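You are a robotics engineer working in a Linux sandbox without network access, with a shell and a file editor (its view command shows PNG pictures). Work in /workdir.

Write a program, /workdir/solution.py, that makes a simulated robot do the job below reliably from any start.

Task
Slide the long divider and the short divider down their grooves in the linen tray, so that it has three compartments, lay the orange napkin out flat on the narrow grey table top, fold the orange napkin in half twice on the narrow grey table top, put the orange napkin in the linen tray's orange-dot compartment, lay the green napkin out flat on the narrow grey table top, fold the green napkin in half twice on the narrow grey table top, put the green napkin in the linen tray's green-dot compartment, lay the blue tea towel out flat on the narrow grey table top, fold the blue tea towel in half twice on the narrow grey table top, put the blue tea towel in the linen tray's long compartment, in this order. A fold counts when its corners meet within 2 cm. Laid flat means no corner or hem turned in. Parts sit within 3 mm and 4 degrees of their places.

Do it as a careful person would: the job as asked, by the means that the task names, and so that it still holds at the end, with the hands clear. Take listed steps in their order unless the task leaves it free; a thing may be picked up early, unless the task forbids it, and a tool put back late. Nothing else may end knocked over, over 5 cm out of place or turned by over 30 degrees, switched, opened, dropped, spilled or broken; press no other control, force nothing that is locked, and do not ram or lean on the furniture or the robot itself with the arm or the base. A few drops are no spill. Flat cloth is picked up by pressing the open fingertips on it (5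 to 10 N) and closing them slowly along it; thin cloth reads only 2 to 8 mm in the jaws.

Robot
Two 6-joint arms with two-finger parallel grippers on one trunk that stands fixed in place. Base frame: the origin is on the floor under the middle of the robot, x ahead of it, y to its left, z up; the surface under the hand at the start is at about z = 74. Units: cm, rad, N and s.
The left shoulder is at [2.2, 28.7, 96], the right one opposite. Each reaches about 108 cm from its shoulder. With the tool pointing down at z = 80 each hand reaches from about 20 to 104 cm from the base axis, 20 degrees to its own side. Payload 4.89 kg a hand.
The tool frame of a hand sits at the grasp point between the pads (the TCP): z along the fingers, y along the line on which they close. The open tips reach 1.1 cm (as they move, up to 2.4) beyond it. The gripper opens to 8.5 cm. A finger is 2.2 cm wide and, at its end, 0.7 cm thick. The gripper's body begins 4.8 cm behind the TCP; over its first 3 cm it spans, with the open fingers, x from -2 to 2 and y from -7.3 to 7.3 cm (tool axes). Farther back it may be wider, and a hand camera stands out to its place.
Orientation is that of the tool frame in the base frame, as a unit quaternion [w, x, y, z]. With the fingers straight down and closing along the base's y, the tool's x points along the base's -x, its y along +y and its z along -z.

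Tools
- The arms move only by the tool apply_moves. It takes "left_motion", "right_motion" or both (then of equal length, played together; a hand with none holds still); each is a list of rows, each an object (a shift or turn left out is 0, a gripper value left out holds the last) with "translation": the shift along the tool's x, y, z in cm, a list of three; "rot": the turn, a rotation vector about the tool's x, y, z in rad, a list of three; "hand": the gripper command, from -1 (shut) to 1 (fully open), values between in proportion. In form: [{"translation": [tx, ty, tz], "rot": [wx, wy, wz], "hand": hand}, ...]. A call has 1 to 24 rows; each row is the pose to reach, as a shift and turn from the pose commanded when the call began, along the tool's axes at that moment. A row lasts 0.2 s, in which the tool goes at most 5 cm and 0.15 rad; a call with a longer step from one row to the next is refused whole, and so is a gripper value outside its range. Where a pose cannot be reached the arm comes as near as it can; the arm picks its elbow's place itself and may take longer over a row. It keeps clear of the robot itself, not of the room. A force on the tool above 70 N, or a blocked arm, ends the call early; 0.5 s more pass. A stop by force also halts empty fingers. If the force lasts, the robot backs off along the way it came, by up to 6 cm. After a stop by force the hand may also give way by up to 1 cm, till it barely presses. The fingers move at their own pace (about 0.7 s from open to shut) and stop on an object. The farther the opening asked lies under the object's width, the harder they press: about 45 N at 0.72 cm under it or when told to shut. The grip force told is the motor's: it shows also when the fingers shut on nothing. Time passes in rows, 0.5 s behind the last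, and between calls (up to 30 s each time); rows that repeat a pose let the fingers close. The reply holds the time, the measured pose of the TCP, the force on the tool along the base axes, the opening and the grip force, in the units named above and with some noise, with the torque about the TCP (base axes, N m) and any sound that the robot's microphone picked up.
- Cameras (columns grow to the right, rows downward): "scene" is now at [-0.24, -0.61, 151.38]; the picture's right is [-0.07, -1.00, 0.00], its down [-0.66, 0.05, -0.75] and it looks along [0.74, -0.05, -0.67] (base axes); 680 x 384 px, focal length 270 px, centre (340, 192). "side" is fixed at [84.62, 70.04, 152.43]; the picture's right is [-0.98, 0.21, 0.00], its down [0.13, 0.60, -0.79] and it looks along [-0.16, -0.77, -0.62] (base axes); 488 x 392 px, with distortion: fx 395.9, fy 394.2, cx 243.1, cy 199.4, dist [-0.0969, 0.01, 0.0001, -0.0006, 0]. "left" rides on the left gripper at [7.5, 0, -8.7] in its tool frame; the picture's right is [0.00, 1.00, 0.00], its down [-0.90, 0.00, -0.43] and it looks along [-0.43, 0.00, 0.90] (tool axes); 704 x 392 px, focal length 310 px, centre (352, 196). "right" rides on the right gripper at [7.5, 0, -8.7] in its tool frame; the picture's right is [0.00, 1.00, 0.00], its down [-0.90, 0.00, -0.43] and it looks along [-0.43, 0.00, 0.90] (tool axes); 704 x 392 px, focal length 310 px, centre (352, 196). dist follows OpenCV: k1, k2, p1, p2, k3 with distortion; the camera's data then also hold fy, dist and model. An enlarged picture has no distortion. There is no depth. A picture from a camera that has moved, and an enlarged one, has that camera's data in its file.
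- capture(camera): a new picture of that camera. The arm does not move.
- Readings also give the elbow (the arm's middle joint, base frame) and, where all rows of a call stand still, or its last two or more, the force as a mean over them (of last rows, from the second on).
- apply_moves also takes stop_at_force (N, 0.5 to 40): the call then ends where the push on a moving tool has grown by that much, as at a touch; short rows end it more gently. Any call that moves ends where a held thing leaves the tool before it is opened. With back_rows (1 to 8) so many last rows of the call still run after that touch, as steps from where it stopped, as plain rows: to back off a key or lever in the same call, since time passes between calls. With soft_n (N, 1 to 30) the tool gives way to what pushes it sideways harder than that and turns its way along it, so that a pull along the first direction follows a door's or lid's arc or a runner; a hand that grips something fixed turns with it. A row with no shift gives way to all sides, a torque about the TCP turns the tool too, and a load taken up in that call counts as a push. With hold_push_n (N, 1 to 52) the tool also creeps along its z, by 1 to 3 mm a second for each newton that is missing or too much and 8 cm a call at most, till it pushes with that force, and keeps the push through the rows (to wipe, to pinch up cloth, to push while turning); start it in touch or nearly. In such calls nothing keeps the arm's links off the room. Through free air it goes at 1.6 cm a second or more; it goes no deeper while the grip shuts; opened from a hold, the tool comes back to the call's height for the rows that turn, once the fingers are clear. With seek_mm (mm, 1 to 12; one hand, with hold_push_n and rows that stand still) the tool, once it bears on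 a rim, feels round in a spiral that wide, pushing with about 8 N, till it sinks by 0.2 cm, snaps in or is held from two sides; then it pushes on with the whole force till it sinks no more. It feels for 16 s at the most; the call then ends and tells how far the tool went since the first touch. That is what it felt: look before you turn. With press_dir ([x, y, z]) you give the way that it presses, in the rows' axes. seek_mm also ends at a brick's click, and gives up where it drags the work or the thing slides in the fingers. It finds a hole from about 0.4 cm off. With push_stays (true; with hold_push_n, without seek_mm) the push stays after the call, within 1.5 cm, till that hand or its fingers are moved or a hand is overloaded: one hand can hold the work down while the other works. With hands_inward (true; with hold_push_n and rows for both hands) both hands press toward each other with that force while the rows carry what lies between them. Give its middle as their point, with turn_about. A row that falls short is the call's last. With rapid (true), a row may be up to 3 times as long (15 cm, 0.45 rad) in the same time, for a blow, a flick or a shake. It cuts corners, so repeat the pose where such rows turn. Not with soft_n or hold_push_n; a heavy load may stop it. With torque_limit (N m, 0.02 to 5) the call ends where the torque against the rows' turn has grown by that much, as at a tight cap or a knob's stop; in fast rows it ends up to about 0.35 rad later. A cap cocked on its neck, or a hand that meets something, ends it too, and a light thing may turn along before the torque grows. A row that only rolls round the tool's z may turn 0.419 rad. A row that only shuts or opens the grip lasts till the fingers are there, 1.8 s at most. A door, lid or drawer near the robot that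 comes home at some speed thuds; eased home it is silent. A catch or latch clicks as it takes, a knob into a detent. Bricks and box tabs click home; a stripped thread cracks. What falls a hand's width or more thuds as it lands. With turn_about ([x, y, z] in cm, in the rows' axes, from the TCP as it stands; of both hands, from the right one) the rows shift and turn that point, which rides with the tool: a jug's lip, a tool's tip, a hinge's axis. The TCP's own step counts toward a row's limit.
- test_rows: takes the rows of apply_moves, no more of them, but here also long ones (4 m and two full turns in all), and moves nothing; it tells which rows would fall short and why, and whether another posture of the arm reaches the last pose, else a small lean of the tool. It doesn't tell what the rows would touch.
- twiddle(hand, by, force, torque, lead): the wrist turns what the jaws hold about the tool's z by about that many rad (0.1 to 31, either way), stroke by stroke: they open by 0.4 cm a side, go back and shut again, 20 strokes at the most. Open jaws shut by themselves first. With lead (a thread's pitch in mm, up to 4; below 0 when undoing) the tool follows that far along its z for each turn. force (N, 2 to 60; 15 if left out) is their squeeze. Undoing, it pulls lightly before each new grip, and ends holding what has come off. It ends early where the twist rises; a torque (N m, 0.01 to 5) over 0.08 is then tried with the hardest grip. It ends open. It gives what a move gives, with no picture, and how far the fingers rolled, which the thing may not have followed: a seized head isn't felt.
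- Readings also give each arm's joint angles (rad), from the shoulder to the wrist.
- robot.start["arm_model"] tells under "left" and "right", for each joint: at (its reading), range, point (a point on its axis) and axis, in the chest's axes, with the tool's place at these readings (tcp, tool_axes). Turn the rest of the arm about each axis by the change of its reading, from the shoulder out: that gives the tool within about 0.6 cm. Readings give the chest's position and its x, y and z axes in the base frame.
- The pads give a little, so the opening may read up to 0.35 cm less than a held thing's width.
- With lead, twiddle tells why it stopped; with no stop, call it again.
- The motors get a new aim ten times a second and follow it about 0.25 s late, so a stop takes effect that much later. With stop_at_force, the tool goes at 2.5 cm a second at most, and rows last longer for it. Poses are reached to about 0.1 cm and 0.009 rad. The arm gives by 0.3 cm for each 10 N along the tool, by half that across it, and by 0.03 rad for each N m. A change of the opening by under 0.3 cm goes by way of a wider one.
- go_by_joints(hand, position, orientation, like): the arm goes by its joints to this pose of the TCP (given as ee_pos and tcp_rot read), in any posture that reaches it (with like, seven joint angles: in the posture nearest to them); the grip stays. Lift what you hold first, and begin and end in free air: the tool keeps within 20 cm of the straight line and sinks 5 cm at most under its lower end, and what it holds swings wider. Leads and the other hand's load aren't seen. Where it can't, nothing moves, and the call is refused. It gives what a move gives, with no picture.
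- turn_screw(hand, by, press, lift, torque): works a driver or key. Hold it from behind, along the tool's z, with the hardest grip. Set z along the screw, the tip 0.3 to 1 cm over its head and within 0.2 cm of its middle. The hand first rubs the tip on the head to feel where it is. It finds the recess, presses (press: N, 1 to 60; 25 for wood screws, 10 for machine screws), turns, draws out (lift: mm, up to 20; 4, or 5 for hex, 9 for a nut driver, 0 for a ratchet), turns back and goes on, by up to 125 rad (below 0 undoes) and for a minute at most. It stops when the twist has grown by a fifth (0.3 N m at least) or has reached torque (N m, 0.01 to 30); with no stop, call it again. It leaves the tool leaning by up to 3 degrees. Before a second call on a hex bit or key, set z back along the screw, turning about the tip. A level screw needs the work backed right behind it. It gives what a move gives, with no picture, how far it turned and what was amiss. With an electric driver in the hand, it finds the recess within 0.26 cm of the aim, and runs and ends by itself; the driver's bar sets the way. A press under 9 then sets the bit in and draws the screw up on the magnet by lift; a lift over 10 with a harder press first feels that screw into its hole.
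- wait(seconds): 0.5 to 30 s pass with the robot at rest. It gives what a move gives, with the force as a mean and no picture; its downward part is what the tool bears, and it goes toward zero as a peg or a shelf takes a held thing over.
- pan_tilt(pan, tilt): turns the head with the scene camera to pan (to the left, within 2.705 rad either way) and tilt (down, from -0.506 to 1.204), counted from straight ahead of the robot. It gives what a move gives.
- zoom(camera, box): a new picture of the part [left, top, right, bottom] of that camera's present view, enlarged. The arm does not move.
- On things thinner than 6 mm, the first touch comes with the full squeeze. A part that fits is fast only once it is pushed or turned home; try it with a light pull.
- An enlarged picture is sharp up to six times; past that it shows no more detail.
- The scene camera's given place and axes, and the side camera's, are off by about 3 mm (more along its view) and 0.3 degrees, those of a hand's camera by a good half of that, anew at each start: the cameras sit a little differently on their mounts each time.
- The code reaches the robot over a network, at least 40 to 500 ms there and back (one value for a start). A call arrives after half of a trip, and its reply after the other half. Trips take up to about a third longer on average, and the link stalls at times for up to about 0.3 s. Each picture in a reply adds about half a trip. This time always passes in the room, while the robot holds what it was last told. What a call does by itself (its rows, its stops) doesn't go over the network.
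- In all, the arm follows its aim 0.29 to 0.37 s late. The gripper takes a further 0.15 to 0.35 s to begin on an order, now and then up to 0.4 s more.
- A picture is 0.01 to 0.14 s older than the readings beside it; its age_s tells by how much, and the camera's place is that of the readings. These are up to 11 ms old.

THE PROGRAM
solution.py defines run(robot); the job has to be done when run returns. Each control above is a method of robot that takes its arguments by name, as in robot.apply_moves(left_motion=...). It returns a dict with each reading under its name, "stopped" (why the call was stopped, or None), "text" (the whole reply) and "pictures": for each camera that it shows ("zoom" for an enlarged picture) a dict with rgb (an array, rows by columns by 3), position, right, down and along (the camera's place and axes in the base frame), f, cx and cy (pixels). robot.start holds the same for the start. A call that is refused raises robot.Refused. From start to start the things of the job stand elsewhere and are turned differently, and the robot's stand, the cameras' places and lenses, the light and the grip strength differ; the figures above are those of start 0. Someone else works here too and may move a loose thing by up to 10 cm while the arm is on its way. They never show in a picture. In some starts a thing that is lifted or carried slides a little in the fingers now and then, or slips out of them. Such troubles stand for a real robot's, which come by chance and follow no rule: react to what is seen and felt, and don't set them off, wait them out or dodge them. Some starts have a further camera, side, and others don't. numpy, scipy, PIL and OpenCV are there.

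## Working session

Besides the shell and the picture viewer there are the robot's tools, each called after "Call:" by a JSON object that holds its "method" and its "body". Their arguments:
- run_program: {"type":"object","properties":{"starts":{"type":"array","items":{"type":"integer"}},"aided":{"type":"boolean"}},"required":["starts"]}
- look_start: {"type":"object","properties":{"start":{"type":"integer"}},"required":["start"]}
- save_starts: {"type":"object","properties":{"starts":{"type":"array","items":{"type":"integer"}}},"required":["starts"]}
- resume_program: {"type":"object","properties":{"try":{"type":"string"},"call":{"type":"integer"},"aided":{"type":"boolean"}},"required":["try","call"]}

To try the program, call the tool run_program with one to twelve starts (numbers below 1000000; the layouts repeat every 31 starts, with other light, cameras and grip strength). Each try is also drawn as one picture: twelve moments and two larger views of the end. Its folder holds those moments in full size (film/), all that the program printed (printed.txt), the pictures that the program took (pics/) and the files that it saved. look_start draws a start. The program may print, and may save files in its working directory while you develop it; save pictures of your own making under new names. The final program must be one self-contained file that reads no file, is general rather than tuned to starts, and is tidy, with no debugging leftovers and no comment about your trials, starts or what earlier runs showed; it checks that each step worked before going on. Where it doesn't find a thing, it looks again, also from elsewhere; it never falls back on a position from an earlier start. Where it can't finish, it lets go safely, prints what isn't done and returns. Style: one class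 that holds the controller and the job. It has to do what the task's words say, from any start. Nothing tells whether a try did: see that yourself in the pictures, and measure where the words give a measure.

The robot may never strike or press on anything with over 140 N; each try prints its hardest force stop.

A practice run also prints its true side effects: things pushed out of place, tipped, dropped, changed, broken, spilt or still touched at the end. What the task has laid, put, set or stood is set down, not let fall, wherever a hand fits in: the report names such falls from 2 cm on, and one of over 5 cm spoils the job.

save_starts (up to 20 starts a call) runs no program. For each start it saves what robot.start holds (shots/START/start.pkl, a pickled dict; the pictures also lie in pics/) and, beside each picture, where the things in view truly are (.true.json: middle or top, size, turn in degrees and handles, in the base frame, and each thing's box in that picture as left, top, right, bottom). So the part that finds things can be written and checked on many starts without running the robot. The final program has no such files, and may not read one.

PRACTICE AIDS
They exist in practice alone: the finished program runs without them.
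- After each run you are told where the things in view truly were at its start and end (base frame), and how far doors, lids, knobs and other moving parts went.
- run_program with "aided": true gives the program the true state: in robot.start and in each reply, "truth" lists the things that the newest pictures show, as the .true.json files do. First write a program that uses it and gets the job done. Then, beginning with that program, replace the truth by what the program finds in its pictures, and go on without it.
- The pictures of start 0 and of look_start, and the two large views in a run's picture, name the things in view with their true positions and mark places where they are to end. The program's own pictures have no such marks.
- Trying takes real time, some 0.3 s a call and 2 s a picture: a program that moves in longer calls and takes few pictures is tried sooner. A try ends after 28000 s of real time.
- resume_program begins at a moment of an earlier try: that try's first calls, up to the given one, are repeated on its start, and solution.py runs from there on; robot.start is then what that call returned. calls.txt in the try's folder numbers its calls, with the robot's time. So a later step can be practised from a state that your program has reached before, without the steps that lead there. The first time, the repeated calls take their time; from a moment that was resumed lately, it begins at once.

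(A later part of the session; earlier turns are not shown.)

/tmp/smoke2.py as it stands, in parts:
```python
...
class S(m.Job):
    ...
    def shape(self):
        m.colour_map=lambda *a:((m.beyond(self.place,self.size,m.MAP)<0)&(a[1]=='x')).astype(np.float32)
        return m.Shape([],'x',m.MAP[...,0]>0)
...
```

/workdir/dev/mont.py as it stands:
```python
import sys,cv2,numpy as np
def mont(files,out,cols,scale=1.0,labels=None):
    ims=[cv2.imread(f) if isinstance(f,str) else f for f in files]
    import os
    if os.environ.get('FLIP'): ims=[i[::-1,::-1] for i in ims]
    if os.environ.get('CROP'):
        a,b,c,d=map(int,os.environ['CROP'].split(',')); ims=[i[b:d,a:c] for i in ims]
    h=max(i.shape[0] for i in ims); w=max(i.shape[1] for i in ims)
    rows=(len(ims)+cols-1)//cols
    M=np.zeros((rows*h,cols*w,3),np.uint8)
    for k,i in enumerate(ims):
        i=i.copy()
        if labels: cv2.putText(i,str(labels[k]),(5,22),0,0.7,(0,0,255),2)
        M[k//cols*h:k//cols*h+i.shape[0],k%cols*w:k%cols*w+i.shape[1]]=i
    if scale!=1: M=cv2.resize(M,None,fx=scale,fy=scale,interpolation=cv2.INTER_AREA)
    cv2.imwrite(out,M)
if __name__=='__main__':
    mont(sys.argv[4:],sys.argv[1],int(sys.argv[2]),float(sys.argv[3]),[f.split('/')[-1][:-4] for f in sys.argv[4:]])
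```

```bash
cd /workdir; cat src/b_motion.py; cat src/lay.py
```

```text
class LinenJob:
    """The controller and the job."""

    def __init__(self, robot):
        self.robot = robot
        self.readings = robot.start
        self.white = {name: white_balance(picture["rgb"])
                      for name, picture in robot.start["pictures"].items()}
        self.mount = {name: np.zeros(6) for name in self.white}
        self.setbacks = 0
        self.tray = None
        self.table_left = None
        self.stand_home = None

    # ------------------------------------------------------------ the job

    def run(self):
        steps = [("find the linen tray", self.measure_tray)]
        steps += [(f"slide the {divider.name} down its grooves", self.fit_divider, divider) for divider in DIVIDERS]
        steps += [(f"lay out, fold and stow the {cloth.name}", self.put_away, cloth) for cloth in CLOTHS]
        while steps and self.persist(*steps[0][1:]):
            steps.pop(0)
        if 0 < len(steps) <= len(CLOTHS) and self.stand_home is not None and not self.persist(self.return_stand):
            steps.append(("put the divider stand back",))
        if not self.persist(self.withdraw):
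            steps.append(("withdraw the hands",))
        for step in steps:
            print("Not done:", step[0])

    def persist(self, step, *arguments):
        """Tries a step till it works, a few times at most. Returns whether it did."""
        for _ in range(6):
            with self.forgiving():
                step(*arguments)
                return True
        return False

    @contextmanager
    def forgiving(self):
        """Where the enclosed steps fail, the hands let go safely and the program goes on behind them."""
        try:
            yield
        except (Trouble, self.robot.Refused) as trouble:
            print("Setback:", trouble)
            self.setbacks += 1
            with suppress(Trouble, self.robot.Refused):
                self.let_go_safely()

    def let_go_safely(self):
        """Lowers on to the table whatever the hands hold, opens them and lifts them clear."""
        held = {hand: self.where(hand) for hand in HANDS
                if self.gap(hand) > 0.07 and self.readings[hand + "_grip_force"] > 3}
        if held and min(now[0] for now in held.values()) < TABLE_FRONT + 2:
            self.play(self.plan({hand: [shifted(now, dz=4), shifted(now, dx=20, dz=8)] for hand, now in held.items()}, 15))
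        if held:
            self.play(self.plan({hand: [shifted(self.where(hand), dz=TABLE_Z + 1 - self.where(hand)[2])]
                                 for hand in held}, 2.5), stop_at_force=5)
        self.play({hand: ([self.where(hand)], [self.gap(hand) + 2.4]) for hand in HANDS})
        self.rise(88, *HANDS)

    def withdraw(self):
        self.travel(OPEN, **REST)

    # ------------------------------------------------------------ moving

    def command(self, name, **arguments):
        reply = getattr(self.robot, name)(**arguments)
        if "left_ee_pos" in reply:
            self.readings = reply
        return reply

    def tool_frame(self, hand):
        axes = Rotation.from_quat(np.roll(self.readings[hand + "_tcp_rot"], -1)).as_matrix()
        return np.array(self.readings[hand + "_ee_pos"], float), axes

    def where(self, hand):
        return pose_of(hand, *self.tool_frame(hand))

    def gap(self, hand):
        return self.readings[hand + "_finger_gap"]

    def force(self, hand):
        return np.array(self.readings.get(hand + "_mean force", self.readings[hand + "_contact_force"]))

    def rows(self, hand, poses, gaps):
        """Rows of apply_moves through these poses, from where the hand is now."""
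        origin, start = self.tool_frame(hand)
        axes = tool_axes(poses)
        shifts = (poses[:, :3] - TIP * axes[:, :, 2] - origin) @ start
        turns = Rotation.from_matrix(start.T @ axes)
        rows, shift, turn = [], np.zeros(3), Rotation.identity()
        for k, gap in enumerate(gaps):
            step, twist = shifts[k] - shift, (turn.inv() * turns[k]).as_rotvec()
            shift = shift + unit(step) * min(norm(step), 4.97)
            turn = turn * Rotation.from_rotvec(unit(twist) * min(norm(twist), 0.149))
            rows.append({"translation": shift.round(4).tolist(), "rot": turn.as_rotvec().round(5).tolist()})
            if gap is not None:
                rows[-1]["hand"] = float(np.clip(2 * gap / OPEN - 1, -1, 1))
        return rows

    def play(self, tracks, **options):
        """Plays tracks, hand -> (poses, gaps). Returns why they were stopped, or None."""
        count = max(len(poses) for poses, _ in tracks.values())
        for first in range(0, count, 24):
            part = slice(first, first + 24)
            motions = {hand + "_motion": self.rows(hand, np.array(poses)[part], gaps[part])
                       for hand, (poses, gaps) in tracks.items()}
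            stopped = self.command("apply_moves", **motions, **options)["stopped"]
            if stopped:
                return stopped
        return None

    def plan(self, routes, speed):
        """Tracks of equal length through routes, hand -> waypoints; a waypoint is a pose, or
        (pose, gap). The hands reach their k-th waypoints together, at `speed` cm/s at most."""
        last = {hand: self.where(hand) for hand in routes}
        tracks = {hand: ([], []) for hand in routes}
        fine = np.linspace(0, 1, 21)
        for k in range(max(map(len, routes.values()))):
            legs, cost = {}, np.full(len(fine) - 1, 1e-6)
            for hand, route in routes.items():
                waypoint = route[min(k, len(route) - 1)]
                goal, gap = waypoint if isinstance(waypoint, tuple) else (waypoint, None)
                leg = within_reach(hand, last[hand] + fine[:, None] * (goal - last[hand]))
                axes = tool_axes(leg)
                turns = Rotation.from_matrix(np.swapaxes(axes[:-1], 1, 2) @ axes[1:]).magnitude()
                steps = norm(np.diff(leg[:, :3] - TIP * axes[:, :, 2], axis=0))
                cost = np.max([cost, steps / (0.2 * speed), turns / 0.145], axis=0)
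                legs[hand], last[hand] = (leg, gap), goal
            spent = np.concatenate([[0], np.cumsum(cost)])
            marks = np.linspace(0, spent[-1], int(np.ceil(spent[-1])) + 1)[1:]
            for hand, (leg, gap) in legs.items():
                tracks[hand][0].extend(np.array([np.interp(marks, spent, column) for column in leg.T]).T)
                tracks[hand][1].extend([gap] * len(marks))
        return tracks

    def clearance(self, tracks):
        """The least distance between the arms along these tracks."""
        poses = [np.array(tracks[hand][0]) if hand in tracks else self.where(hand) for hand in HANDS]
        gaps = [gap for _, wanted in tracks.values() for gap in wanted if gap is not None]
        return arm_clearance(*poses, max(gaps or map(self.gap, HANDS))).min()

    def move(self, speed=24.0, **routes):
        """Moves the hands through free air; raises Trouble where they do not get there."""
        tracks = self.plan(routes, speed)
        now = arm_clearance(self.where("left"), self.where("right"))
        if self.clearance(tracks) < min(0.0, now - 0.5):
            raise Trouble("the arms would meet")
        stopped = self.play(tracks)
        if stopped:
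            raise Trouble(stopped)
        for hand, (poses, _) in tracks.items():
            if norm(self.where(hand)[:3] - poses[-1][:3]) > 2:
                raise Trouble(f"the {hand} hand fell short")

    def travel(self, gap, **goals):
        """Brings hands to poses over the table, passing wide of each other where need be."""
        for wide in (0, 12, 24):
            routes = {}
            for hand, goal in goals.items():
                start = self.where(hand)
                raised = [shifted(end, dz=max(83 - end[2], 0)) for end in (start, goal)]
                detour = [shifted(end, dy=SIDE[hand] * wide, dz=3) for end in raised] if wide else []
                routes[hand] = [raised[0]] + [(waypoint, gap) for waypoint in detour + [raised[1], goal]]
            if self.clearance(self.plan(routes, 24)) > 0.5:
                break
        self.move(**routes)

    def feel(self, hand, goal, force, speed=2.5):
        """Moves a hand toward a pose till it meets this force. Returns whether it did."""
        return bool(self.play(self.plan({hand: [goal]}, speed), stop_at_force=force))

    def set_gap(self, gap, *hands):
        self.play({hand: ([self.where(hand)], [gap]) for hand in hands})

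    def grip(self, *hands):
        """Shuts the fingers and sees to it that they press."""
        self.set_gap(0, *hands)
        for anew in (False, False, True, False, True):
            weak = [hand for hand in hands if self.readings[hand + "_grip_force"] < 15]
            if weak and anew:
                self.play({hand: ([self.where(hand)], [self.gap(hand) + 0.4]) for hand in weak})
                self.set_gap(0, *weak)
            elif weak:
                self.command("wait", seconds=0.5)

    def holding(self):
        """The hands that have something thin in their fingers."""
        return [hand for hand in HANDS if 0.07 < self.gap(hand) < 2.2]

    def step_aside(self, hand):
        self.travel(OPEN, **{hand: shifted(REST[hand], dy=12 * SIDE[hand])})

    def lower_by(self, hand, drop, speed=2.5, **options):
        """Lowers a hand straight down from where it is."""
        return self.play(self.plan({hand: [shifted(self.where(hand), dz=-drop)]}, speed), **options)

    def rise(self, z, *hands):
        self.move(**{hand: [shifted(self.where(hand), dz=max(z - self.where(hand)[2], 0))]
                     for hand in hands})

    # ------------------------------------------------------------ looking

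    def look(self, hand):
        """A view from a hand's camera, with the fingers and the other arm marked as in the way."""
        picture = self.command("capture", camera=hand)["pictures"][hand]
        view = View(picture, self.white[hand], self.mount[hand])
        view.hide_fingers(self.gap(hand) < 2)
        view.hide_spheres(*arm_spheres(OTHER[hand], self.where(OTHER[hand]), OPEN))
        return view

    def look_ahead(self):
        """A view from the head."""
        picture = self.command("capture", camera="scene")["pictures"]["scene"]
        return View(picture, self.white["scene"], self.mount["scene"])

    def look_at(self, hand, target, height, yaw=0.0, slant=0.3):
        self.travel(OPEN, **{hand: self.viewpoint(hand, target, height, yaw, slant)})
        return self.look(hand)

    def survey(self):
        """Views of the whole table from both hands, from other places after a setback."""
        shift = (0, -8, 8)[self.setbacks % 3]
        self.travel(OPEN, left=self.viewpoint("left", (82, 5 + shift), 50, 0, 0.38),
                    right=self.viewpoint("right", (82, -55 + shift), 52, 0, 0.38))
        views = [self.look(hand) for hand in HANDS]
        if not self.locate_tray(views[1:], 0.6):
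            raise Trouble("the tray is not in sight")
        return views

    @staticmethod
    def viewpoint(hand, target, height, yaw, slant=0.3):
        """The pose from which the hand's camera sees a point of the table `slant` ahead. It swings
        about that point toward the arm's base as far as the arm's reach demands."""
        offset = [*heading(yaw) * (CAMERA_AT[0] - height * np.tan(slant)), height + CAMERA_AT[2] - TIP]
        for lean in np.arange(0, 0.6, 0.02)[:, None] * unit(target[:2] - ARM_BASE[hand][:2]):
            tips = at_height(target, TABLE_Z) + Rotation.from_rotvec([lean[1], -lean[0], 0]).apply(offset)
            if arm_at(hand, pose(tips, tips[2], yaw, lean)).stretch < MAX_STRETCH:
                break
        return pose(tips, tips[2], yaw, lean)
class Lay(Dev):
    def peek(self,tag,target,yaw):
        h=heading(yaw); self.travel(OPEN,right=pose(np.array(target)-8.1*h,82.5,yaw,0.5*h))
        self.tag=tag; self.command('zoom',camera='right',box=[352-140,196-78,352+140,196+78]); self.tag=''
    def seen(self,cloth,y): return self.view_cloth(cloth,y).corners()
    def spin(self,cloth,c,angle):
        m=c.mean(0); self.step_aside('left'); self.slide({'right':(0,0)},[(*m,0),(max(m[0],72),m[1],angle)],gap=8.0)
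        return self.seen(cloth,m[1])
    def take(self,cloth,c,y,off):
        length=norm(c[[0,3]]-c[1:3]).mean()
        mid=self.bring_forward(cloth,c,y)[1:3,1].mean()+off; self.step_aside('left')
        self.grip_edge({'right':mid},0.6,0)
        self.move(speed=14,right=[hem_pose('right',(GRIP_X+run,mid),TABLE_Z+z,p,toe=0) for run,z,p in [(0.3,2.4,0.9),(0.6*length,0.8*length,0.2),(0.7*length,length+7,0.15)]])
        return mid,length-1.6
    def trial(self,cloth,c,y):
        side=1 if y<0 else -1     # open side
        self.step_aside('left'); self.peek('t0',c.mean(0),-1.3*side)
        c=self.spin(cloth,c,np.pi); side=-side
        order=[('c1',0,0.15,1.7),('c2',2.6,0.5,2.8)][::1 if (self.layout+(cloth.colour=='green'))%2 else -1]
        for tag,off,p,z in order:
            mid,h=self.take(cloth,c,y,off*side)
            P=lambda run,z,p:hem_pose('right',(68+run,mid),TABLE_Z+z,p,0,0)
            self.move(speed=14,right=[P(h-2.6,h+8,0.15)])
            self.move(speed=8,right=[P(h-2.6,h+2.5,0.15),P(h-1.2,h+1.2,0.15),P(h/2,h/2+1.8,p),P(2.2,z+1.8,p),P(0,z,p)])
            self.set_gap(1.8,'right'); self.move(speed=8,right=[P(-1.8,z+(1 if p<0.3 else 3),p),P(-2,z+7,p)])
            self.peek(tag,(72.5,y),-1.3*side); c=self.seen(cloth,y)
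        c=self.spin(cloth,c,np.pi); side=-side
        self.step_aside('left'); self.peek('t1',c.mean(0),-1.3*side)
        mid,h=self.take(cloth,c,y,0); L=h-0.7; H=5.0
        turn=wrap(self.tray[2],np.pi/2)-np.pi/2
        rim=np.append(self.tray[:2],turn); half=18.4 if abs(wrap(self.tray[2],np.pi))<0.8 else 19.0
        rim=compose(rim,(-half,-9,0))
        P=lambda run,z,p:hem_pose('right',placed(rim,(run,0)),TABLE_Z+z,p,turn,0)
        spot=at_height(placed(rim,(-7,-4)),76)
        self.command('pan_tilt',pan=float(bearing(spot)),tilt=0.8); cam=self.look_ahead()
        def go(tag,*ps):
            self.move(speed=8,right=[P(*p) for p in ps]); self.tag=tag; self.zoom_at(cam,'scene',spot,7); self.tag=''
        order=[('r1',1.05),('r2',0.5)][::1 if (self.layout//2+(cloth.colour=='green'))%2 else -1]
        for tag,p in order:
            self.move(speed=14,right=[P(-2,L+H+4,0.15),P(4.3,L+H+3,0.15)])
            go(tag+'a',(4.3,L+H-2.2,0.15),(-3.5,H+8.5,0.5),(-7.5,H+5.4,p))
            go(tag+'b',(-11,H+2.5,p),(-12.3,H+2.2,p))
            go(tag+'c',(-12.8,4.6,min(p,0.75)),(-12.8,2.9,0.5))
            if tag==order[0][0]: self.move(speed=10,right=[P(-8,8,0.3),P(-5,L+H+4,0.15)])
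        self.set_gap(1.8,'right'); self.move(speed=8,right=[P(-14.3,5.9,0.5),P(-14.8,11,0.5)])
        m=placed(rim,(-8.5,0)); self.peek(tag+'d',m,0)
        c=self.seen(cloth,m[1]); m=c.mean(0); self.step_aside('left')
        self.slide({'right':(0,0)},[(*m,0),(m[0],m[1]+5,0),(74,y,np.pi/2)],gap=8.0)
        return self.seen(cloth,y)
    def stow(self,cloth,corners,y):
        if cloth is not TOWEL and not getattr(self,'did'+cloth.colour,False):
            setattr(self,'did'+cloth.colour,True)
            try: corners=self.trial(cloth,corners,y)
            except Trouble as t:
                self.note('TRIAL FAILED',t); self.let_go_safely(); corners=self.seen(cloth,y)
        super().stow(cloth,corners,y)
    def is_stowed(self,cloth):
        super().is_stowed(cloth); return True
def run(robot):
    b=Lay(robot); b.limit=4600
    try: b.run()
    except Exception: b.note(traceback.format_exc())
    b.note('END')
```

```bash
cd /workdir; for r in runs/032_start*; do echo "== $r"; grep -E "TRIAL|STOWED|intray|> put_away|> stow" $r/log.txt | cut -c1-110 | awk '{$1="";$2="";$3="";print}' | cut -c1-70 | tr '\n' '|' ; echo; done; ls runs/032_start*/*Z_[tcr][0-9]*.png | wc -l
```

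```text
== runs/032_start38
   p15 > put_away orange|   p24 > put_away orange|   p28 > put_away orange|   p32 > put_away orange|   p36 > put_away orange|   p40 > put_away orange|
== runs/032_start42
   p15 > put_away orange|   p63 TRIAL FAILED stopped in row 3 (right hand): the held thing left|   p65 > stow orange -11.18|   p69 intray True 0.98 [13.9,13.8,13.9,13.6] [0.4,0.6,0.9,0.6]|   p71 STOWED True [[-6.8,6.9,74.7],[-6.8,-6.3,74.9],[6.8,-6.6,74.8],[|   p71 > put_away green|   p123 TRIAL FAILED stopped in row 3 (right hand): the held thing lef|   p125 > stow green -1.75|   p129 intray True 1.0 [13.2,15.2,13.7,14.4] [1.4,0.6,0.4,0.6]|   p131 STOWED True [[-7.1,7.0,75.3],[-7.3,-6.5,76.2],[6.2,-6.4,76.3],|   p131 > put_away blue|   p190 > stow blue 7.93|   p194 intray True 1.0 [22.2,15.0,22.0,15.2] [0.4,0.7,0.8,0.4]|   p196 STOWED True [[-7.3,13.0,75.4],[-7.2,-8.3,75.0],[7.9,-7.4,74.7]|
== runs/032_start43
   p15 > put_away orange|   p73 TRIAL FAILED stopped in row 3 (right hand): the held thing left|   p75 > stow orange -16.49|   p81 intray True 0.98 [13.9,13.8,13.6,14.2] [0.4,0.5,1.1,0.7]|   p83 STOWED True [[-7.4,7.2,75.4],[-6.8,-6.4,74.9],[6.4,-6.5,74.7],[|   p83 > put_away green|   p159 TRIAL FAILED stopped in row 3 (right hand): the held thing lef|   p161 > stow green -7.25|   p165 intray True 0.96 [13.9,13.7,13.6,13.7] [0.5,0.5,0.6,0.5]|   p167 STOWED True [[-7.5,6.5,74.6],[-6.5,-7.2,74.7],[6.6,-6.8,75.4],|   p167 > put_away blue|   p213 > stow blue 2.74|
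== runs/032_start47
   p15 > put_away orange|   p55 TRIAL FAILED stopped in row 3 (right hand): the held thing left|   p57 > stow orange -6.25|   p61 intray True 1.0 [13.7,13.9,13.8,14.0] [0.4,0.6,0.6,0.6]|   p63 STOWED True [[-6.6,-6.5,74.7],[6.6,-6.6,75.4],[6.5,7.1,74.8],[-|   p63 > put_away green|   p152 > stow green 0|   p156 intray True 0.9 [13.3,13.8,12.8,13.5] [1.4,0.7,1.0,1.6]|   p158 STOWED True [[-7.3,-6.9,76.1],[4.8,-7.4,75.4],[5.9,4.7,74.7],[|   p158 > put_away blue|
== runs/032_start48
   p15 > put_away orange|   p59 TRIAL FAILED stopped in row 3 (right hand): the held thing left|   p61 > stow orange -6.36|   p65 intray True 0.99 [14.1,13.8,14.1,13.6] [0.5,0.7,0.9,0.6]|   p67 STOWED True [[-7.5,7.1,75.1],[-6.9,-6.5,74.7],[6.6,-6.5,75.0],[|   p67 > put_away green|   p117 TRIAL FAILED stopped in row 3 (right hand): the held thing lef|   p119 > stow green 0|   p123 intray True 0.97 [13.8,13.9,14.0,13.6] [0.6,0.6,0.7,0.5]|   p125 STOWED True [[-7.1,7.2,74.7],[-7.0,-6.5,74.7],[6.3,-6.7,74.7],|   p125 > put_away blue|   p179 > stow blue 12.93|   p183 intray True 0.98 [14.5,22.5,15.0,22.1] [0.5,0.4,0.7,0.7]|   p185 STOWED True [[-7.9,7.8,76.7],[-6.9,-13.9,75.8],[7.4,-13.1,75.4|
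== runs/032_start51
   p15 > put_away orange|   p73 TRIAL FAILED stopped in row 3 (right hand): the held thing left|   p75 > stow orange -6.0|   p79 intray True 0.94 [14.0,14.0,12.8,13.5] [1.1,0.8,0.5,1.0]|   p81 STOWED True [[6.3,-6.4,74.9],[5.0,6.7,75.6],[-6.9,6.6,74.8],[-6|   p81 > put_away green|   p131 TRIAL FAILED stopped in row 3 (right hand): the held thing lef|   p133 > stow green 0|   p137 intray True 0.92 [12.3,14.1,12.3,14.8] [1.1,0.4,1.7,0.8]|   p139 STOWED True [[6.9,7.1,75.6],[-5.1,6.3,74.7],[-5.9,-7.4,74.7],[|   p139 > put_away blue|   p194 > stow blue 13.18|   p198 intray True 1.01 [15.0,22.3,15.0,22.4] [0.6,0.3,0.5,0.5]|   p200 STOWED True [[7.1,-8.0,75.6],[7.1,13.7,74.7],[-7.5,13.7,76.1],|
== runs/032_start52
   p15 > put_away orange|   p48 > put_away orange|   p87 TRIAL FAILED stopped in row 3 (right hand): the held thing left|   p89 > stow orange -6.49|   p93 intray True 1.01 [14.0,14.1,13.9,14.0] [0.7,0.5,0.6,0.6]|   p95 STOWED True [[6.9,7.4,75.4],[-6.5,7.0,74.7],[-7.0,-6.3,74.7],[7|   p95 > put_away green|   p138 TRIAL FAILED stopped in row 3 (right hand): the held thing lef|   p140 > stow green 0|   p144 intray True 0.98 [14.0,14.0,13.9,13.7] [0.6,0.7,0.7,0.4]|   p146 STOWED True [[6.9,6.9,75.3],[-6.8,6.7,74.7],[-6.3,-6.8,77.1],[|   p146 > put_away blue|   p227 > stow blue 12.6|   p231 intray False 0.89 [21.6,12.8,22.1,14.5] [0.9,0.9,0.7,1.1]|   p232 intray False 0.76 [18.6,13.2,18.7,14.2] [0.5,0.7,0.7,1.1]|   p234 STOWED False [[7.1,13.4,74.9],[-5.3,13.3,75.1],[-6.0,-8.3,74.7|
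== runs/032_start53
   p15 > put_away orange|   p100 > stow orange -11.43|   p106 intray True 1.06 [13.5,14.9,14.0,15.0] [0.9,0.8,0.4,0.6]|   p108 STOWED True [[-5.8,7.5,74.7],[-6.6,-7.7,74.8],[6.9,-7.2,76.2],|   p108 > put_away green|   p184 > stow green 0|   p188 intray True 0.95 [14.0,13.8,13.2,13.9] [0.5,0.7,0.4,0.5]|   p190 STOWED True [[-7.3,6.3,74.8],[-5.8,-6.9,76.6],[6.3,-6.5,76.1],|   p190 > put_away blue|
== runs/032_start54
   p15 > put_away orange|   p75 TRIAL FAILED stopped in row 3 (right hand): the held thing left|   p77 > stow orange -6.24|   p81 intray False 0.78 [12.5,12.6,11.7,14.2] [0.6,0.7,2.1,1.4]|   p82 intray False 0.84 [12.8,12.7,11.4,14.9] [0.6,0.7,2.0,1.6]|   p84 STOWED False [[4.5,-6.0,76.1],[3.4,4.2,76.6],[-5.9,7.1,74.7],[-|   p84 > put_away green|   p120 TRIAL FAILED stopped in row 3 (right hand): the held thing lef|   p122 > stow green 0|   p126 intray True 1.0 [14.2,13.8,14.0,13.9] [0.6,0.5,0.5,0.5]|   p128 STOWED True [[6.6,-7.1,75.2],[6.5,6.6,74.7],[-6.8,6.8,75.8],[-|   p128 > put_away blue|   p179 > stow blue 12.93|   p183 intray True 1.02 [22.2,15.4,22.2,15.3] [0.8,0.5,0.5,0.5]|   p185 STOWED True [[7.2,-13.6,76.2],[7.5,7.9,75.5],[-6.9,8.2,76.3],[|
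== runs/032_start55
   p15 > put_away orange|   p101 TRIAL FAILED stopped in row 3 (right hand): the held thing lef|   p103 > stow orange -16.43|   p109 intray True 0.99 [14.4,14.4,13.3,13.3] [0.7,1.1,0.9,0.9]|   p111 STOWED True [[-5.9,-5.9,76.6],[5.6,-7.5,74.6],[8.0,4.7,77.3],[|   p111 > put_away green|   p168 TRIAL FAILED stopped in row 3 (right hand): the held thing lef|   p170 > stow green -7.5|   p174 intray True 0.93 [13.8,14.4,12.6,13.6] [0.7,1.3,1.1,0.8]|   p176 STOWED True [[-6.6,7.3,75.2],[-4.8,-6.4,74.7],[5.9,-6.0,74.6],|   p176 > put_away blue|
== runs/032_start56
   p15 > put_away orange|   p62 TRIAL FAILED stopped in row 3 (right hand): the held thing left|   p64 > stow orange -6.33|   p68 intray True 0.98 [14.0,13.5,14.0,14.1] [0.5,0.5,1.1,0.7]|   p70 STOWED True [[-7.0,6.8,74.9],[-6.4,-6.9,74.7],[6.5,-7.2,74.8],[|   p70 > put_away green|   p117 TRIAL FAILED stopped in row 3 (right hand): the held thing lef|   p119 > stow green 0|   p123 intray True 1.01 [14.0,14.2,14.0,13.9] [0.5,0.9,0.6,0.5]|   p125 STOWED True [[-6.4,7.1,75.6],[-6.8,-6.6,74.7],[6.7,-6.9,76.2],|   p125 > put_away blue|   p176 > stow blue 12.93|   p180 intray True 0.95 [14.2,22.4,14.4,22.2] [0.5,0.5,1.2,0.7]|   p182 STOWED True [[-8.4,7.4,75.8],[-6.9,-14.4,75.8],[6.3,-13.4,75.5|
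== runs/032_start57
   p15 > put_away orange|   p96 > stow orange -6.5|   p100 intray True 1.0 [14.0,14.8,14.1,13.6] [1.4,0.8,0.8,0.6]|   p102 STOWED True [[-6.6,6.4,74.7],[-5.9,-7.5,76.3],[7.2,-5.7,75.2],|   p102 > put_away green|   p166 TRIAL FAILED stopped in row 3 (right hand): the held thing lef|   p168 > stow green 0|   p172 intray True 0.91 [12.9,13.4,13.4,14.3] [1.4,0.7,1.4,1.9]|   p174 STOWED True [[-8.6,4.7,75.8],[-5.6,-7.3,74.6],[6.4,-4.7,75.9],|   p174 > put_away blue|
84
```

```bash
cd /workdir; ls runs/032_start*/*Z_is_stowed.png | sed 's/runs.032_//' | tr '\n' ' '; python3 - <<'E'
import glob,cv2,numpy as np,json
fs=sorted(glob.glob('runs/032_start*/*Z_is_stowed.png'))
ims=[]
for f in fs:
    im=cv2.imread(f); h,w=im.shape[:2]
    im=im[:,int(w/2-h*0.62):int(w/2+h*0.62)]
    im=cv2.resize(im,(310,250),interpolation=cv2.INTER_AREA)
    cv2.putText(im,f.split('start')[1][:7],(3,16),0,0.55,(0,0,255),2); ims.append(im)
while len(ims)%5: ims.append(ims[0]*0)
cv2.imwrite('/tmp/a.png',np.vstack([np.hstack(ims[i:i+5]) for i in range(0,len(ims),5)]))
E
```

```text
start42/p071_rightZ_is_stowed.png start42/p131_rightZ_is_stowed.png start42/p196_rightZ_is_stowed.png start43/p083_rightZ_is_stowed.png start43/p167_rightZ_is_stowed.png start47/p063_rightZ_is_stowed.png start47/p158_rightZ_is_stowed.png start48/p067_rightZ_is_stowed.png start48/p125_rightZ_is_stowed.png start48/p185_rightZ_is_stowed.png start51/p081_rightZ_is_stowed.png start51/p139_rightZ_is_stowed.png start51/p200_rightZ_is_stowed.png start52/p095_rightZ_is_stowed.png start52/p146_rightZ_is_stowed.png start52/p234_rightZ_is_stowed.png start53/p108_rightZ_is_stowed.png start53/p190_rightZ_is_stowed.png start54/p084_rightZ_is_stowed.png start54/p128_rightZ_is_stowed.png start54/p185_rightZ_is_stowed.png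 start55/p111_rightZ_is_stowed.png start55/p176_rightZ_is_stowed.png start56/p070_rightZ_is_stowed.png start56/p125_rightZ_is_stowed.png start56/p182_rightZ_is_stowed.png start57/p102_rightZ_is_stowed.png start57/p174_rightZ_is_stowed.png 
```

View /tmp/a.png

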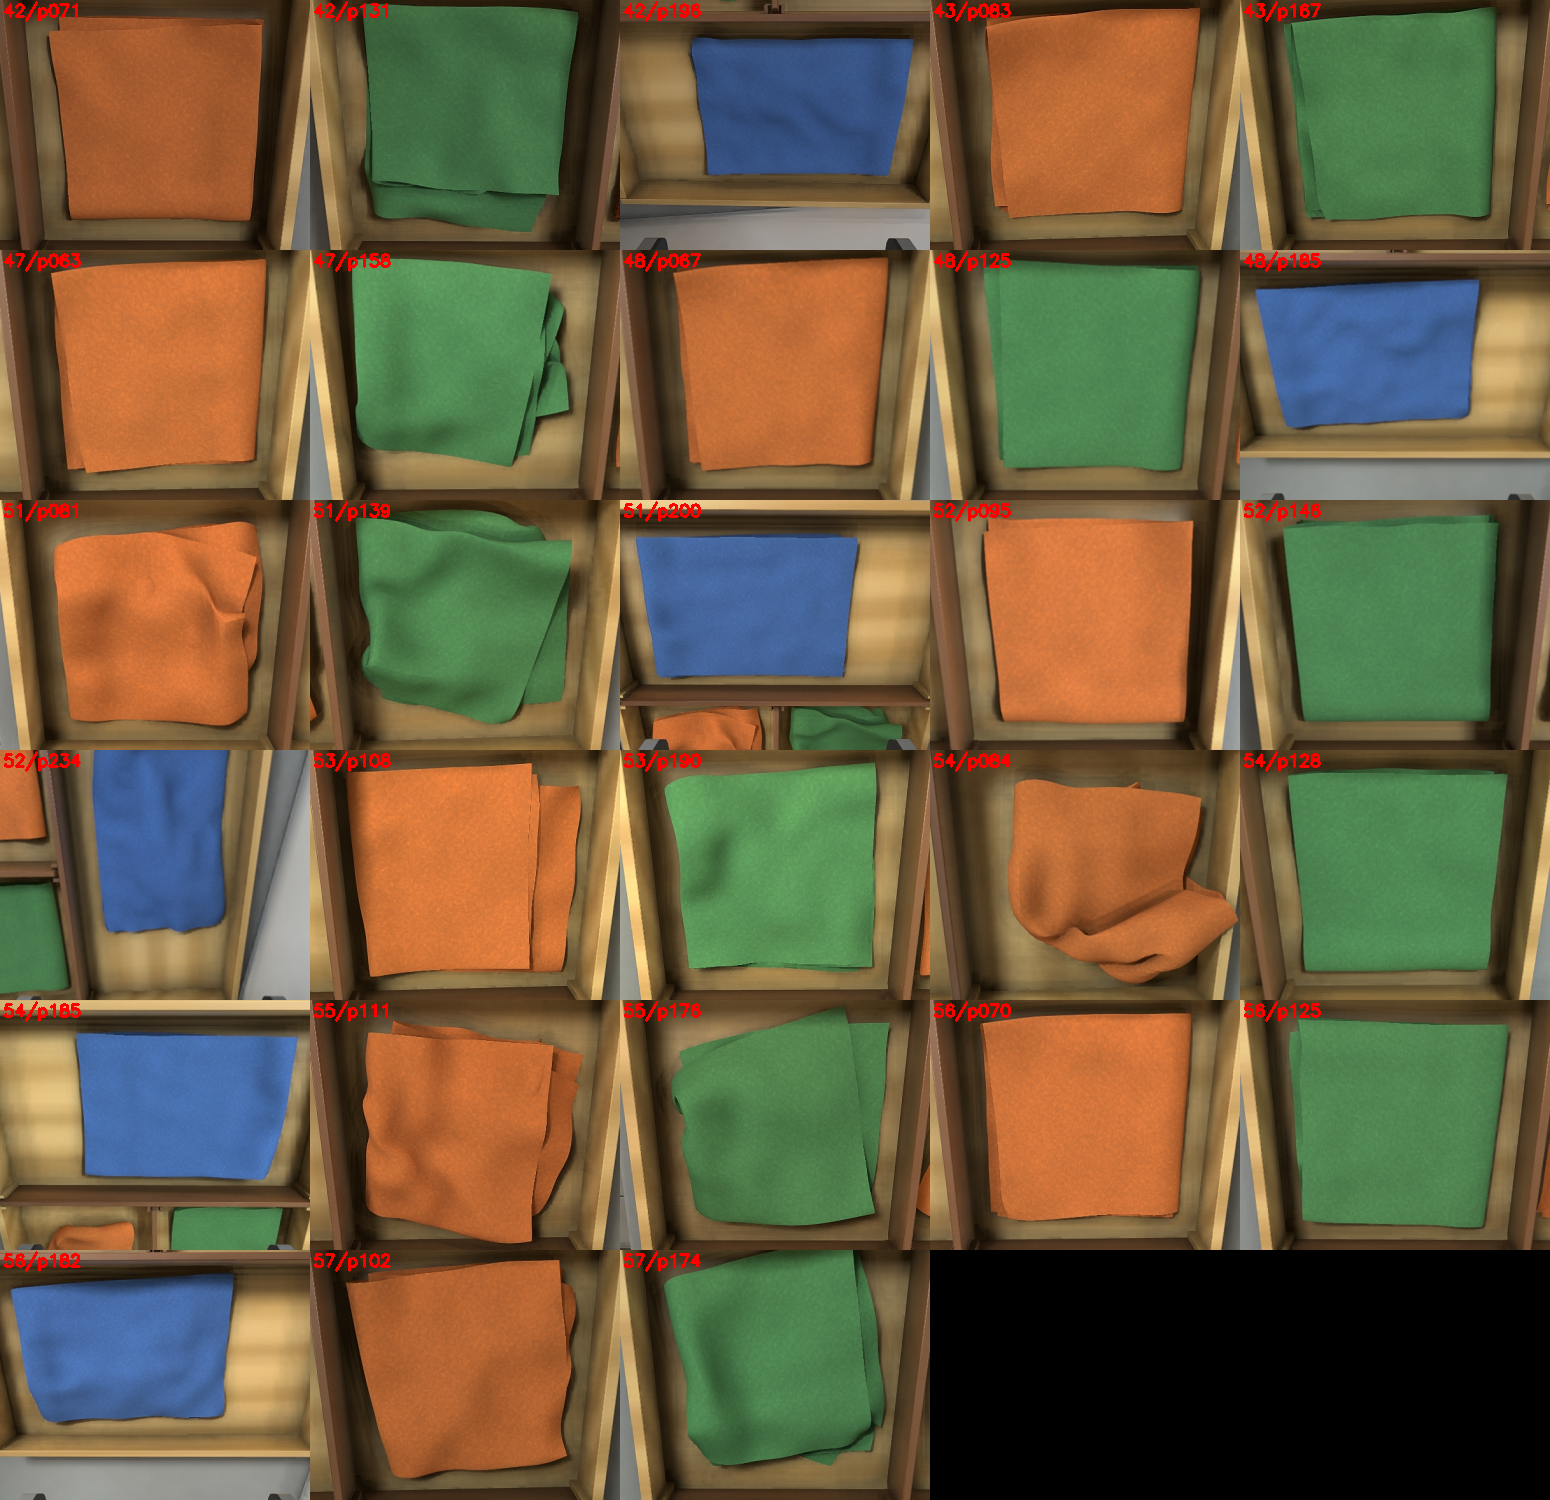

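```bash
cd /workdir; for s in 42 43 47 48 51 52 53 54 55 56 57; do r=runs/032_start$s; echo "== $s: $(ls $r | grep -E 'Z_[tcr][0-9].*png' | sed 's/_[a-z]*Z//; s/.png//' | tr '\n' ' ')"; done; for s in 42 51 54; do r=runs/032_start$s; grep -B3 -A9 "TRIAL" $r/log.txt | cut -c1-150; done | head -90
```

```text
== 42: p063_t0 p111_t0 p116_c2 p121_c1 
== 43: p073_t0 p159_t0 
== 47: p055_t0 p123_t0 p128_c1 p133_c2 p138_t1 p142_r1a p143_r1b p144_r1c p145_r2a p146_r2b p147_r2c p148_r2d 
== 48: p059_t0 p117_t0 
== 51: p061_t0 p066_c2 p071_c1 p119_t0 p124_c1 p129_c2 
== 52: p087_t0 p138_t0 
== 53: p071_t0 p076_c2 p081_c1 p086_t1 p090_r1a p091_r1b p092_r1c p093_r2a p094_r2b p095_r2c p096_r2d p155_t0 p160_c1 p165_c2 p170_t1 p174_r2a p175_r2b p176_r2c p177_r1a p178_r1b p179_r1c p180_r1d 
== 54: p063_t0 p068_c1 p073_c2 p120_t0 
== 55: p074_t0 p079_c2 p084_c1 p089_t1 p093_r2a p094_r2b p095_r2c p096_r1a p097_r1b p098_r1c p099_r1d p156_t0 p161_c1 p166_c2 
== 56: p062_t0 p117_t0 
== 57: p067_t0 p072_c2 p077_c1 p082_t1 p086_r1a p087_r1b p088_r1c p089_r2a p090_r2b p091_r2c p092_r2d p154_t0 p159_c1 p164_c2 
457 1162 c260 p61 SEE neat_corners 0.25 sides [13.9,13.8,14.1,14.0] gaps [0.5,0.5,0.5,0.5] at [74.87,-11.49,0.03] nearx [67.8,68.2]
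481 1216 c269 p63 slid (0.06) (73.16) [74.92,-11.44,0.0] [74.92,-11.44,3.14]
482 1220 c270 p63 STOP stopped in row 3 (right hand): the held thing left the tool; the commanded pose is now the
482 1220 c270 p63 TRIAL FAILED stopped in row 3 (right hand): the held thing left the tool; the commanded pose is now the measured one
482 1220 c270 p63 SETBACK stopped in row 3 (right hand): the held thing left the tool; the commanded pose is now the measured one (spin seen view_clot
489 1229 c275 p65 SEE seen 0.25 sides [13.7,14.0,14.1,14.0] gaps [0.5,0.6,0.7,0.6] at [75.16,-11.29,-0.04] nearx [68.4,67.8]
489 1229 c275 p65 > stow orange -11.18
499 1245 c278 p65 slid (0.14) (74.21) [73.15,-11.18,-0.03] [62.9,-11.18,0.0]
502 1254 c281 p67 SEE bring_forward 0.25 sides [13.8,14.0,14.2,13.9] gaps [0.5,0.7,0.7,0.4] at [64.88,-11.25,0.0] nearx [57.9,57.9]
515 1271 c286 p67 grip r [59.75,-11.33,74.5,1.57,1.08,0.0] F [0.0,0.0,1.0] gap 0.34 gf 27
521 1296 c289 p68 fit [-0.07,-0.0,-0.0] 0.95
533 1333 c295 p69 intray True 0.98 [13.9,13.8,13.9,13.6] [0.4,0.6,0.9,0.6]
533 1335 c297 p71 STOWED True [[-6.8,6.9,74.7],[-6.8,-6.3,74.9],[6.8,-6.6,74.8],[7.0,7.1,75.2]]
--
847 2195 c464 p123 SEE seen 0.27 sides [14.0,15.3,12.3,15.7] gaps [0.6,1.5,0.7,0.5] at [69.66,-1.62,0.04] nearx [61.9,62.1]
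867 2262 c469 p123 slid (0.07) (73.17) [69.71,-1.83,0.0] [72.0,-1.83,3.14]
868 2267 c470 p123 STOP stopped in row 3 (right hand): the held thing left the tool; the commanded pose is now the
868 2267 c470 p123 TRIAL FAILED stopped in row 3 (right hand): the held thing left the tool; the commanded pose is now the measured one
868 2267 c470 p123 SETBACK stopped in row 3 (right hand): the held thing left the tool; the commanded pose is now the measured one (spin seen view_clo
874 2274 c475 p125 SEE seen 0.26 sides [13.1,15.0,13.8,15.0] gaps [0.6,0.5,0.4,1.4] at [71.62,-1.62,0.0] nearx [64.1,64.1]
874 2274 c475 p125 > stow green -1.75
883 2290 c478 p125 slid (0.17) (74.2) [69.12,-1.75,-0.0] [62.9,-1.75,0.0]
886 2298 c481 p127 SEE bring_forward 0.27 sides [12.9,15.5,13.8,15.1] gaps [0.7,0.6,0.4,1.4] at [65.73,-1.55,0.02] nearx [57.8,58.1]
898 2315 c486 p127 grip r [59.56,-1.67,74.46,1.57,1.08,0.01] F [0.0,0.0,0.0] gap 0.75 gf 19
906 2353 c489 p128 fit [-0.05,-0.02,0.0] 1.0
918 2391 c495 p129 intray True 1.0 [13.2,15.2,13.7,14.4] [1.4,0.6,0.4,0.6]
918 2393 c497 p131 STOWED True [[-7.1,7.0,75.3],[-7.3,-6.5,76.2],[6.2,-6.4,76.3],[8.1,5.0,74.7]]
525 1439 c278 p73 SEE seen 0.25 sides [14.2,13.9,13.9,14.2] gaps [0.6,0.6,1.0,0.5] at [71.73,-6.07,0.07] nearx [64.5,65.1]
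544 1509 c283 p73 slid (0.08) (73.07) [71.78,-6.13,0.0] [72.0,-6.13,3.14]
545 1512 c284 p73 STOP stopped in row 3 (right hand): the held thing left the tool; the commanded pose is now the
545 1512 c284 p73 TRIAL FAILED stopped in row 3 (right hand): the held thing left the tool; the commanded pose is now the measured one
545 1512 c284 p73 SETBACK stopped in row 3 (right hand): the held thing left the tool; the commanded pose is now the measured one (spin seen view_clot
551 1518 c289 p75 SEE seen 0.25 sides [13.8,13.8,14.0,13.8] gaps [0.8,0.6,0.6,0.4] at [72.25,-5.75,0.0] nearx [65.4,65.4]
551 1518 c289 p75 > stow orange -6.0
561 1530 c292 p75 slid (0.15) (74.21) [70.37,-5.74,0.03] [62.9,-6.0,0.0]
564 1537 c295 p77 SEE bring_forward 0.24 sides [13.8,13.8,13.8,13.5] gaps [0.8,0.5,0.6,0.4] at [65.0,-6.0,0.0] nearx [58.1,58.1]
581 1574 c304 p77 grip r [59.59,-5.95,74.6,1.57,1.08,-0.0] F [0.0,-0.0,0.0] gap 0.31 gf 26
588 1617 c307 p78 fit [-0.02,0.01,0.0] 0.99
602 1667 c313 p79 intray True 0.94 [14.0,14.0,12.8,13.5] [1.1,0.8,0.5,1.0]
602 1668 c315 p81 STOWED True [[6.3,-6.4,74.9],[5.0,6.7,75.6],[-6.9,6.6,74.8],[-6.4,-6.7,75.2]]
--
920 2599 c476 p131 SEE seen 0.26 sides [14.0,14.8,14.6,13.8] gaps [0.6,1.5,0.5,0.6] at [71.25,0.25,0.0] nearx [63.9,64.6]
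939 2661 c481 p131 slid (0.06) (73.08) [71.38,0.15,0.0] [72.0,0.15,3.14]
940 2665 c482 p131 STOP stopped in row 3 (right hand): the held thing left the tool; the commanded pose is now the
940 2665 c482 p131 TRIAL FAILED stopped in row 3 (right hand): the held thing left the tool; the commanded pose is now the measured one
940 2665 c482 p131 SETBACK stopped in row 3 (right hand): the held thing left the tool; the commanded pose is now the measured one (spin seen view_clo
947 2675 c487 p133 SEE seen 0.26 sides [14.7,13.8,14.2,14.0] gaps [0.4,0.6,0.7,1.2] at [72.38,0.5,-0.0] nearx [65.4,65.4]
947 2675 c487 p133 > stow green 0
956 2691 c490 p133 slid (0.15) (74.21) [70.38,0.51,-0.0] [62.9,0.0,0.0]
959 2701 c493 p135 SEE bring_forward 0.25 sides [14.7,13.0,14.1,14.3] gaps [0.3,0.6,0.6,1.2] at [65.0,0.0,-0.0] nearx [58.6,57.9]
972 2722 c498 p135 grip r [59.54,0.23,74.67,1.57,1.09,0.0] F [-0.0,0.0,-0.0] gap 0.8 gf 19
979 2757 c501 p136 fit [0.02,0.02,-0.0] 1.0
993 2802 c507 p137 intray True 0.92 [12.3,14.1,12.3,14.8] [1.1,0.4,1.7,0.8]
993 2804 c509 p139 STOWED True [[6.9,7.1,75.6],[-5.1,6.3,74.7],[-5.9,-7.4,74.7],[5.6,-6.1,77.9]]
622 1396 c311 p75 SEE seen 0.25 sides [14.2,13.9,14.0,14.2] gaps [0.6,0.9,0.5,0.5] at [71.67,-6.53,-0.08] nearx [65.4,64.0]
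643 1439 c316 p75 slid (0.05) (73.08) [71.74,-6.57,0.0] [72.0,-6.57,3.14]
644 1442 c317 p75 STOP stopped in row 3 (right hand): the held thing left the tool; the commanded pose is now the
644 1442 c317 p75 TRIAL FAILED stopped in row 3 (right hand): the held thing left the tool; the commanded pose is now the measured one
644 1442 c317 p75 SETBACK stopped in row 3 (right hand): the held thing left the tool; the commanded pose is now the measured one (spin seen view_clot
651 1448 c322 p77 SEE seen 0.24 sides [14.2,13.8,14.0,13.7] gaps [0.6,0.5,0.5,0.8] at [71.86,-6.39,-0.12] nearx [65.9,64.2]
651 1448 c322 p77 > stow orange -6.24
662 1462 c325 p77 slid (0.23) (74.22) [69.99,-6.23,-0.11] [62.9,-6.24,0.0]
665 1469 c328 p79 SEE bring_forward 0.24 sides [14.0,13.8,13.8,13.3] gaps [0.6,0.4,0.4,0.6] at [65.11,-6.25,0.02] nearx [58.1,58.4]
679 1493 c333 p79 grip r [59.54,-6.3,74.57,1.57,1.08,-0.0] F [0.0,0.0,0.0] gap 1.22 gf 26
687 1533 c336 p80 fit [0.06,0.04,0.0] 1.0
700 1578 c342 p81 intray False 0.78 [12.5,12.6,11.7,14.2] [0.6,0.7,2.1,1.4]
704 1584 c344 p82 intray False 0.84 [12.8,12.7,11.4,14.9] [0.6,0.7,2.0,1.6]
--
907 2156 c443 p118 SEE neat_corners 0.25 sides [13.9,13.5,14.3,13.5] gaps [0.4,0.3,0.6,0.5] at [79.38,0.34,0.0] nearx [72.6,72.6]
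934 2224 c452 p120 slid (0.05) (73.06) [79.38,0.33,0.0] [79.38,0.33,3.14]
935 2228 c453 p120 STOP stopped in row 3 (right hand): the held thing left the tool; the commanded pose is now the
935 2228 c453 p120 TRIAL FAILED stopped in row 3 (right hand): the held thing left the tool; the commanded pose is now the measured one
935 2228 c453 p120 SETBACK stopped in row 3 (right hand): the held thing left the tool; the commanded pose is now the measured one (spin seen view_clo
942 2236 c458 p122 SEE seen 0.26 sides [14.0,14.4,14.0,14.3] gaps [0.5,0.5,0.8,0.4] at [80.09,0.37,-0.0] nearx [72.9,72.9]
942 2236 c458 p122 > stow green 0
953 2260 c461 p122 slid (0.23) (74.22) [77.88,0.38,0.0] [62.9,0.0,0.0]
957 2269 c464 p124 SEE bring_forward 0.25 sides [14.3,14.0,14.2,13.8] gaps [0.7,0.5,0.7,0.5] at [65.12,0.0,0.0] nearx [58.1,58.1]
970 2291 c469 p124 grip r [59.62,-0.09,74.63,1.57,1.08,0.01] F [-0.0,0.0,0.0] gap 0.34 gf 25
977 2321 c472 p125 fit [0.03,0.08,-0.0] 0.9
990 2364 c478 p126 intray True 1.0 [14.2,13.8,14.0,13.9] [0.6,0.5,0.5,0.5]
990 2367 c480 p128 STOWED True [[6.6,-7.1,75.2],[6.5,6.6,74.7],[-6.8,6.8,75.8],[-7.0,-6.8,75.5]]
```

```bash
cd /workdir; r=runs/031_start38; sed -n 12,40p $r/log.txt | cut -c1-170; python3 dev/mont.py /tmp/a.png 3 0.7 $r/p012*.png $r/p014*.png $r/p016*.png $r/p018*.png $r/p019*.png $r/p028*.png runs/030_start38/p012*.png runs/030_start38/p013*.png runs/030_start38/p014*.png;  sed -n 12,26p runs/030_start38/log.txt | cut -c1-170
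```

```text
86 96 c51 p11 height -0.02 True
88 99 c53 p12 < press_home True
88 99 c53 p12 > fit_divider short
95 106 c57 p14 < spot_divider ([72.5,-10.75,3.08] True)
95 107 c57 p14 > move_heap right (92.29 -20.08)
106 132 c60 p14 grip r [85.35,-21.22,74.3,0.09,0.01,0.01] F [0.0,0.0,9.0] gap 0.84 gf 33
119 174 c66 p16 < spot_divider ([82.25,-12.5,0.85] False)
119 174 c66 p16 > move_heap right (96 -18.99)
131 208 c69 p16 grip r [92.45,-20.26,74.69,0.1,0.01,-0.0] F [0.0,0.0,5.0] gap 0.53 gf 25
145 247 c75 p18 < spot_divider ([83.0,-16.25,0.55] False)
145 248 c75 p18 > recover short (long) [83.0,-16.25,0.55]
162 264 c81 p21 plate [83.14,-16.21,74.27] [0.24,0.11,0.97] [-0.53,0.85,0.03] 0.95 ([81.9,-59.2,77.0,-1.5] [83.0,-16.1,74.6,-2.81])
162 264 c81 p21 > carry [83.14,-16.21,0.56] 4.79 1.21 [82.51,-67.81,4.78] 73.31
170 272 c84 p21 grip r [82.7,-15.21,75.68,-1.01,0.01,0.01] F [-1.0,-0.0,12.0] gap 0.03 gf 26
170 272 c84 p21 SETBACK the fingers did not close on the thing's sides (fit_divider recover carry)
174 276 c86 p21 > fit_divider short
181 287 c90 p23 < spot_divider ([85.25,-15.0,0.38] False)
181 287 c90 p23 > recover short (long) [85.25,-15.0,0.38]
197 304 c96 p26 plate [85.54,-14.98,74.0] [0.24,0.04,0.97] [-0.37,0.93,0.05] 0.96 ([81.9,-59.2,77.0,-1.5] [85.3,-14.7,74.3,-2.84])
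197 304 c96 p26 > carry [85.54,-14.98,0.38] 4.81 1.21 [82.51,-67.81,4.78] 73.07
206 314 c99 p26 grip r [85.12,-14.02,75.45,-1.19,0.0,0.0] F [-3.0,-1.0,11.0] gap 0.65 gf 35
207 317 c100 p26 STOP stopped in row 2 (right hand): the held thing left the tool; the commanded pose is now the
207 317 c100 p26 SETBACK stopped in row 2 (right hand): the held thing left the tool; the commanded pose is now the measured one (fit_divider recover carry set_down rise 
210 319 c102 p26 > fit_divider short
217 332 c106 p28 < spot_divider ([87.75,-14.0,0.3] False)
217 332 c106 p28 > move_heap right (96 -16.86)
229 368 c109 p28 grip r [93.77,-18.57,74.35,0.11,0.02,0.01] F [0.0,1.0,6.0] gap 0.56 gf 23
241 411 c115 p30 < spot_divider ([86.75,-14.0,0.2] False)
241 411 c115 p30 > move_heap right (96 -13.99)
80 66 c47 p10 > fit_divider short
86 72 c51 p12 < spot_divider ([72.5,-10.75,3.08] True)
86 72 c51 p12 > move_heap right (92.36 -20.11)
96 86 c54 p12 grip r [85.72,-19.92,74.16,0.1,0.0,0.0] F [0.0,-1.0,7.0] gap 0.19 gf 36
106 108 c60 p14 < find_divider None
106 108 c60 p14 > recover short (long) [72.5,-10.75,3.08]
116 118 c66 p17 plate [74.4,-9.27,77.21] [-0.98,-0.2,-0.06] [0.19,-0.98,0.08] 0.93 ([82.0,-59.2,77.0,-1.5] [74.1,-9.4,77.5,0.19])
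116 118 c66 p17 > carry [74.4,-9.27,-2.95] 1.1 1.21 [82.51,-67.82,4.78] 76.31
125 124 c69 p17 grip r [74.64,-10.37,76.42,1.76,0.0,-0.0] F [-0.0,-0.0,0.0] gap 0.63 gf 34
142 138 c78 p19 < spot_divider ([82.0,-67.25,1.6] True)
149 144 c82 p21 < find_divider None
149 144 c82 p21 > recover short (long) [82.0,-67.25,1.6]
160 152 c88 p24 plate [82.3,-67.65,77.32] [-0.07,1.0,0.0] [-1.0,-0.07,0.0] 0.9 ([82.0,-59.2,77.0,-1.5] [82.5,-67.6,77.0,-1.5])
160 152 c88 p24 > carry [82.3,-67.65,-4.64] 0.62 1.21 [82.51,-67.82,4.78] 76.32
167 156 c91 p24 grip r [81.14,-67.78,76.51,0.07,0.0,-0.0] F [0.0,0.0,0.0] gap 0.63 gf 34
```

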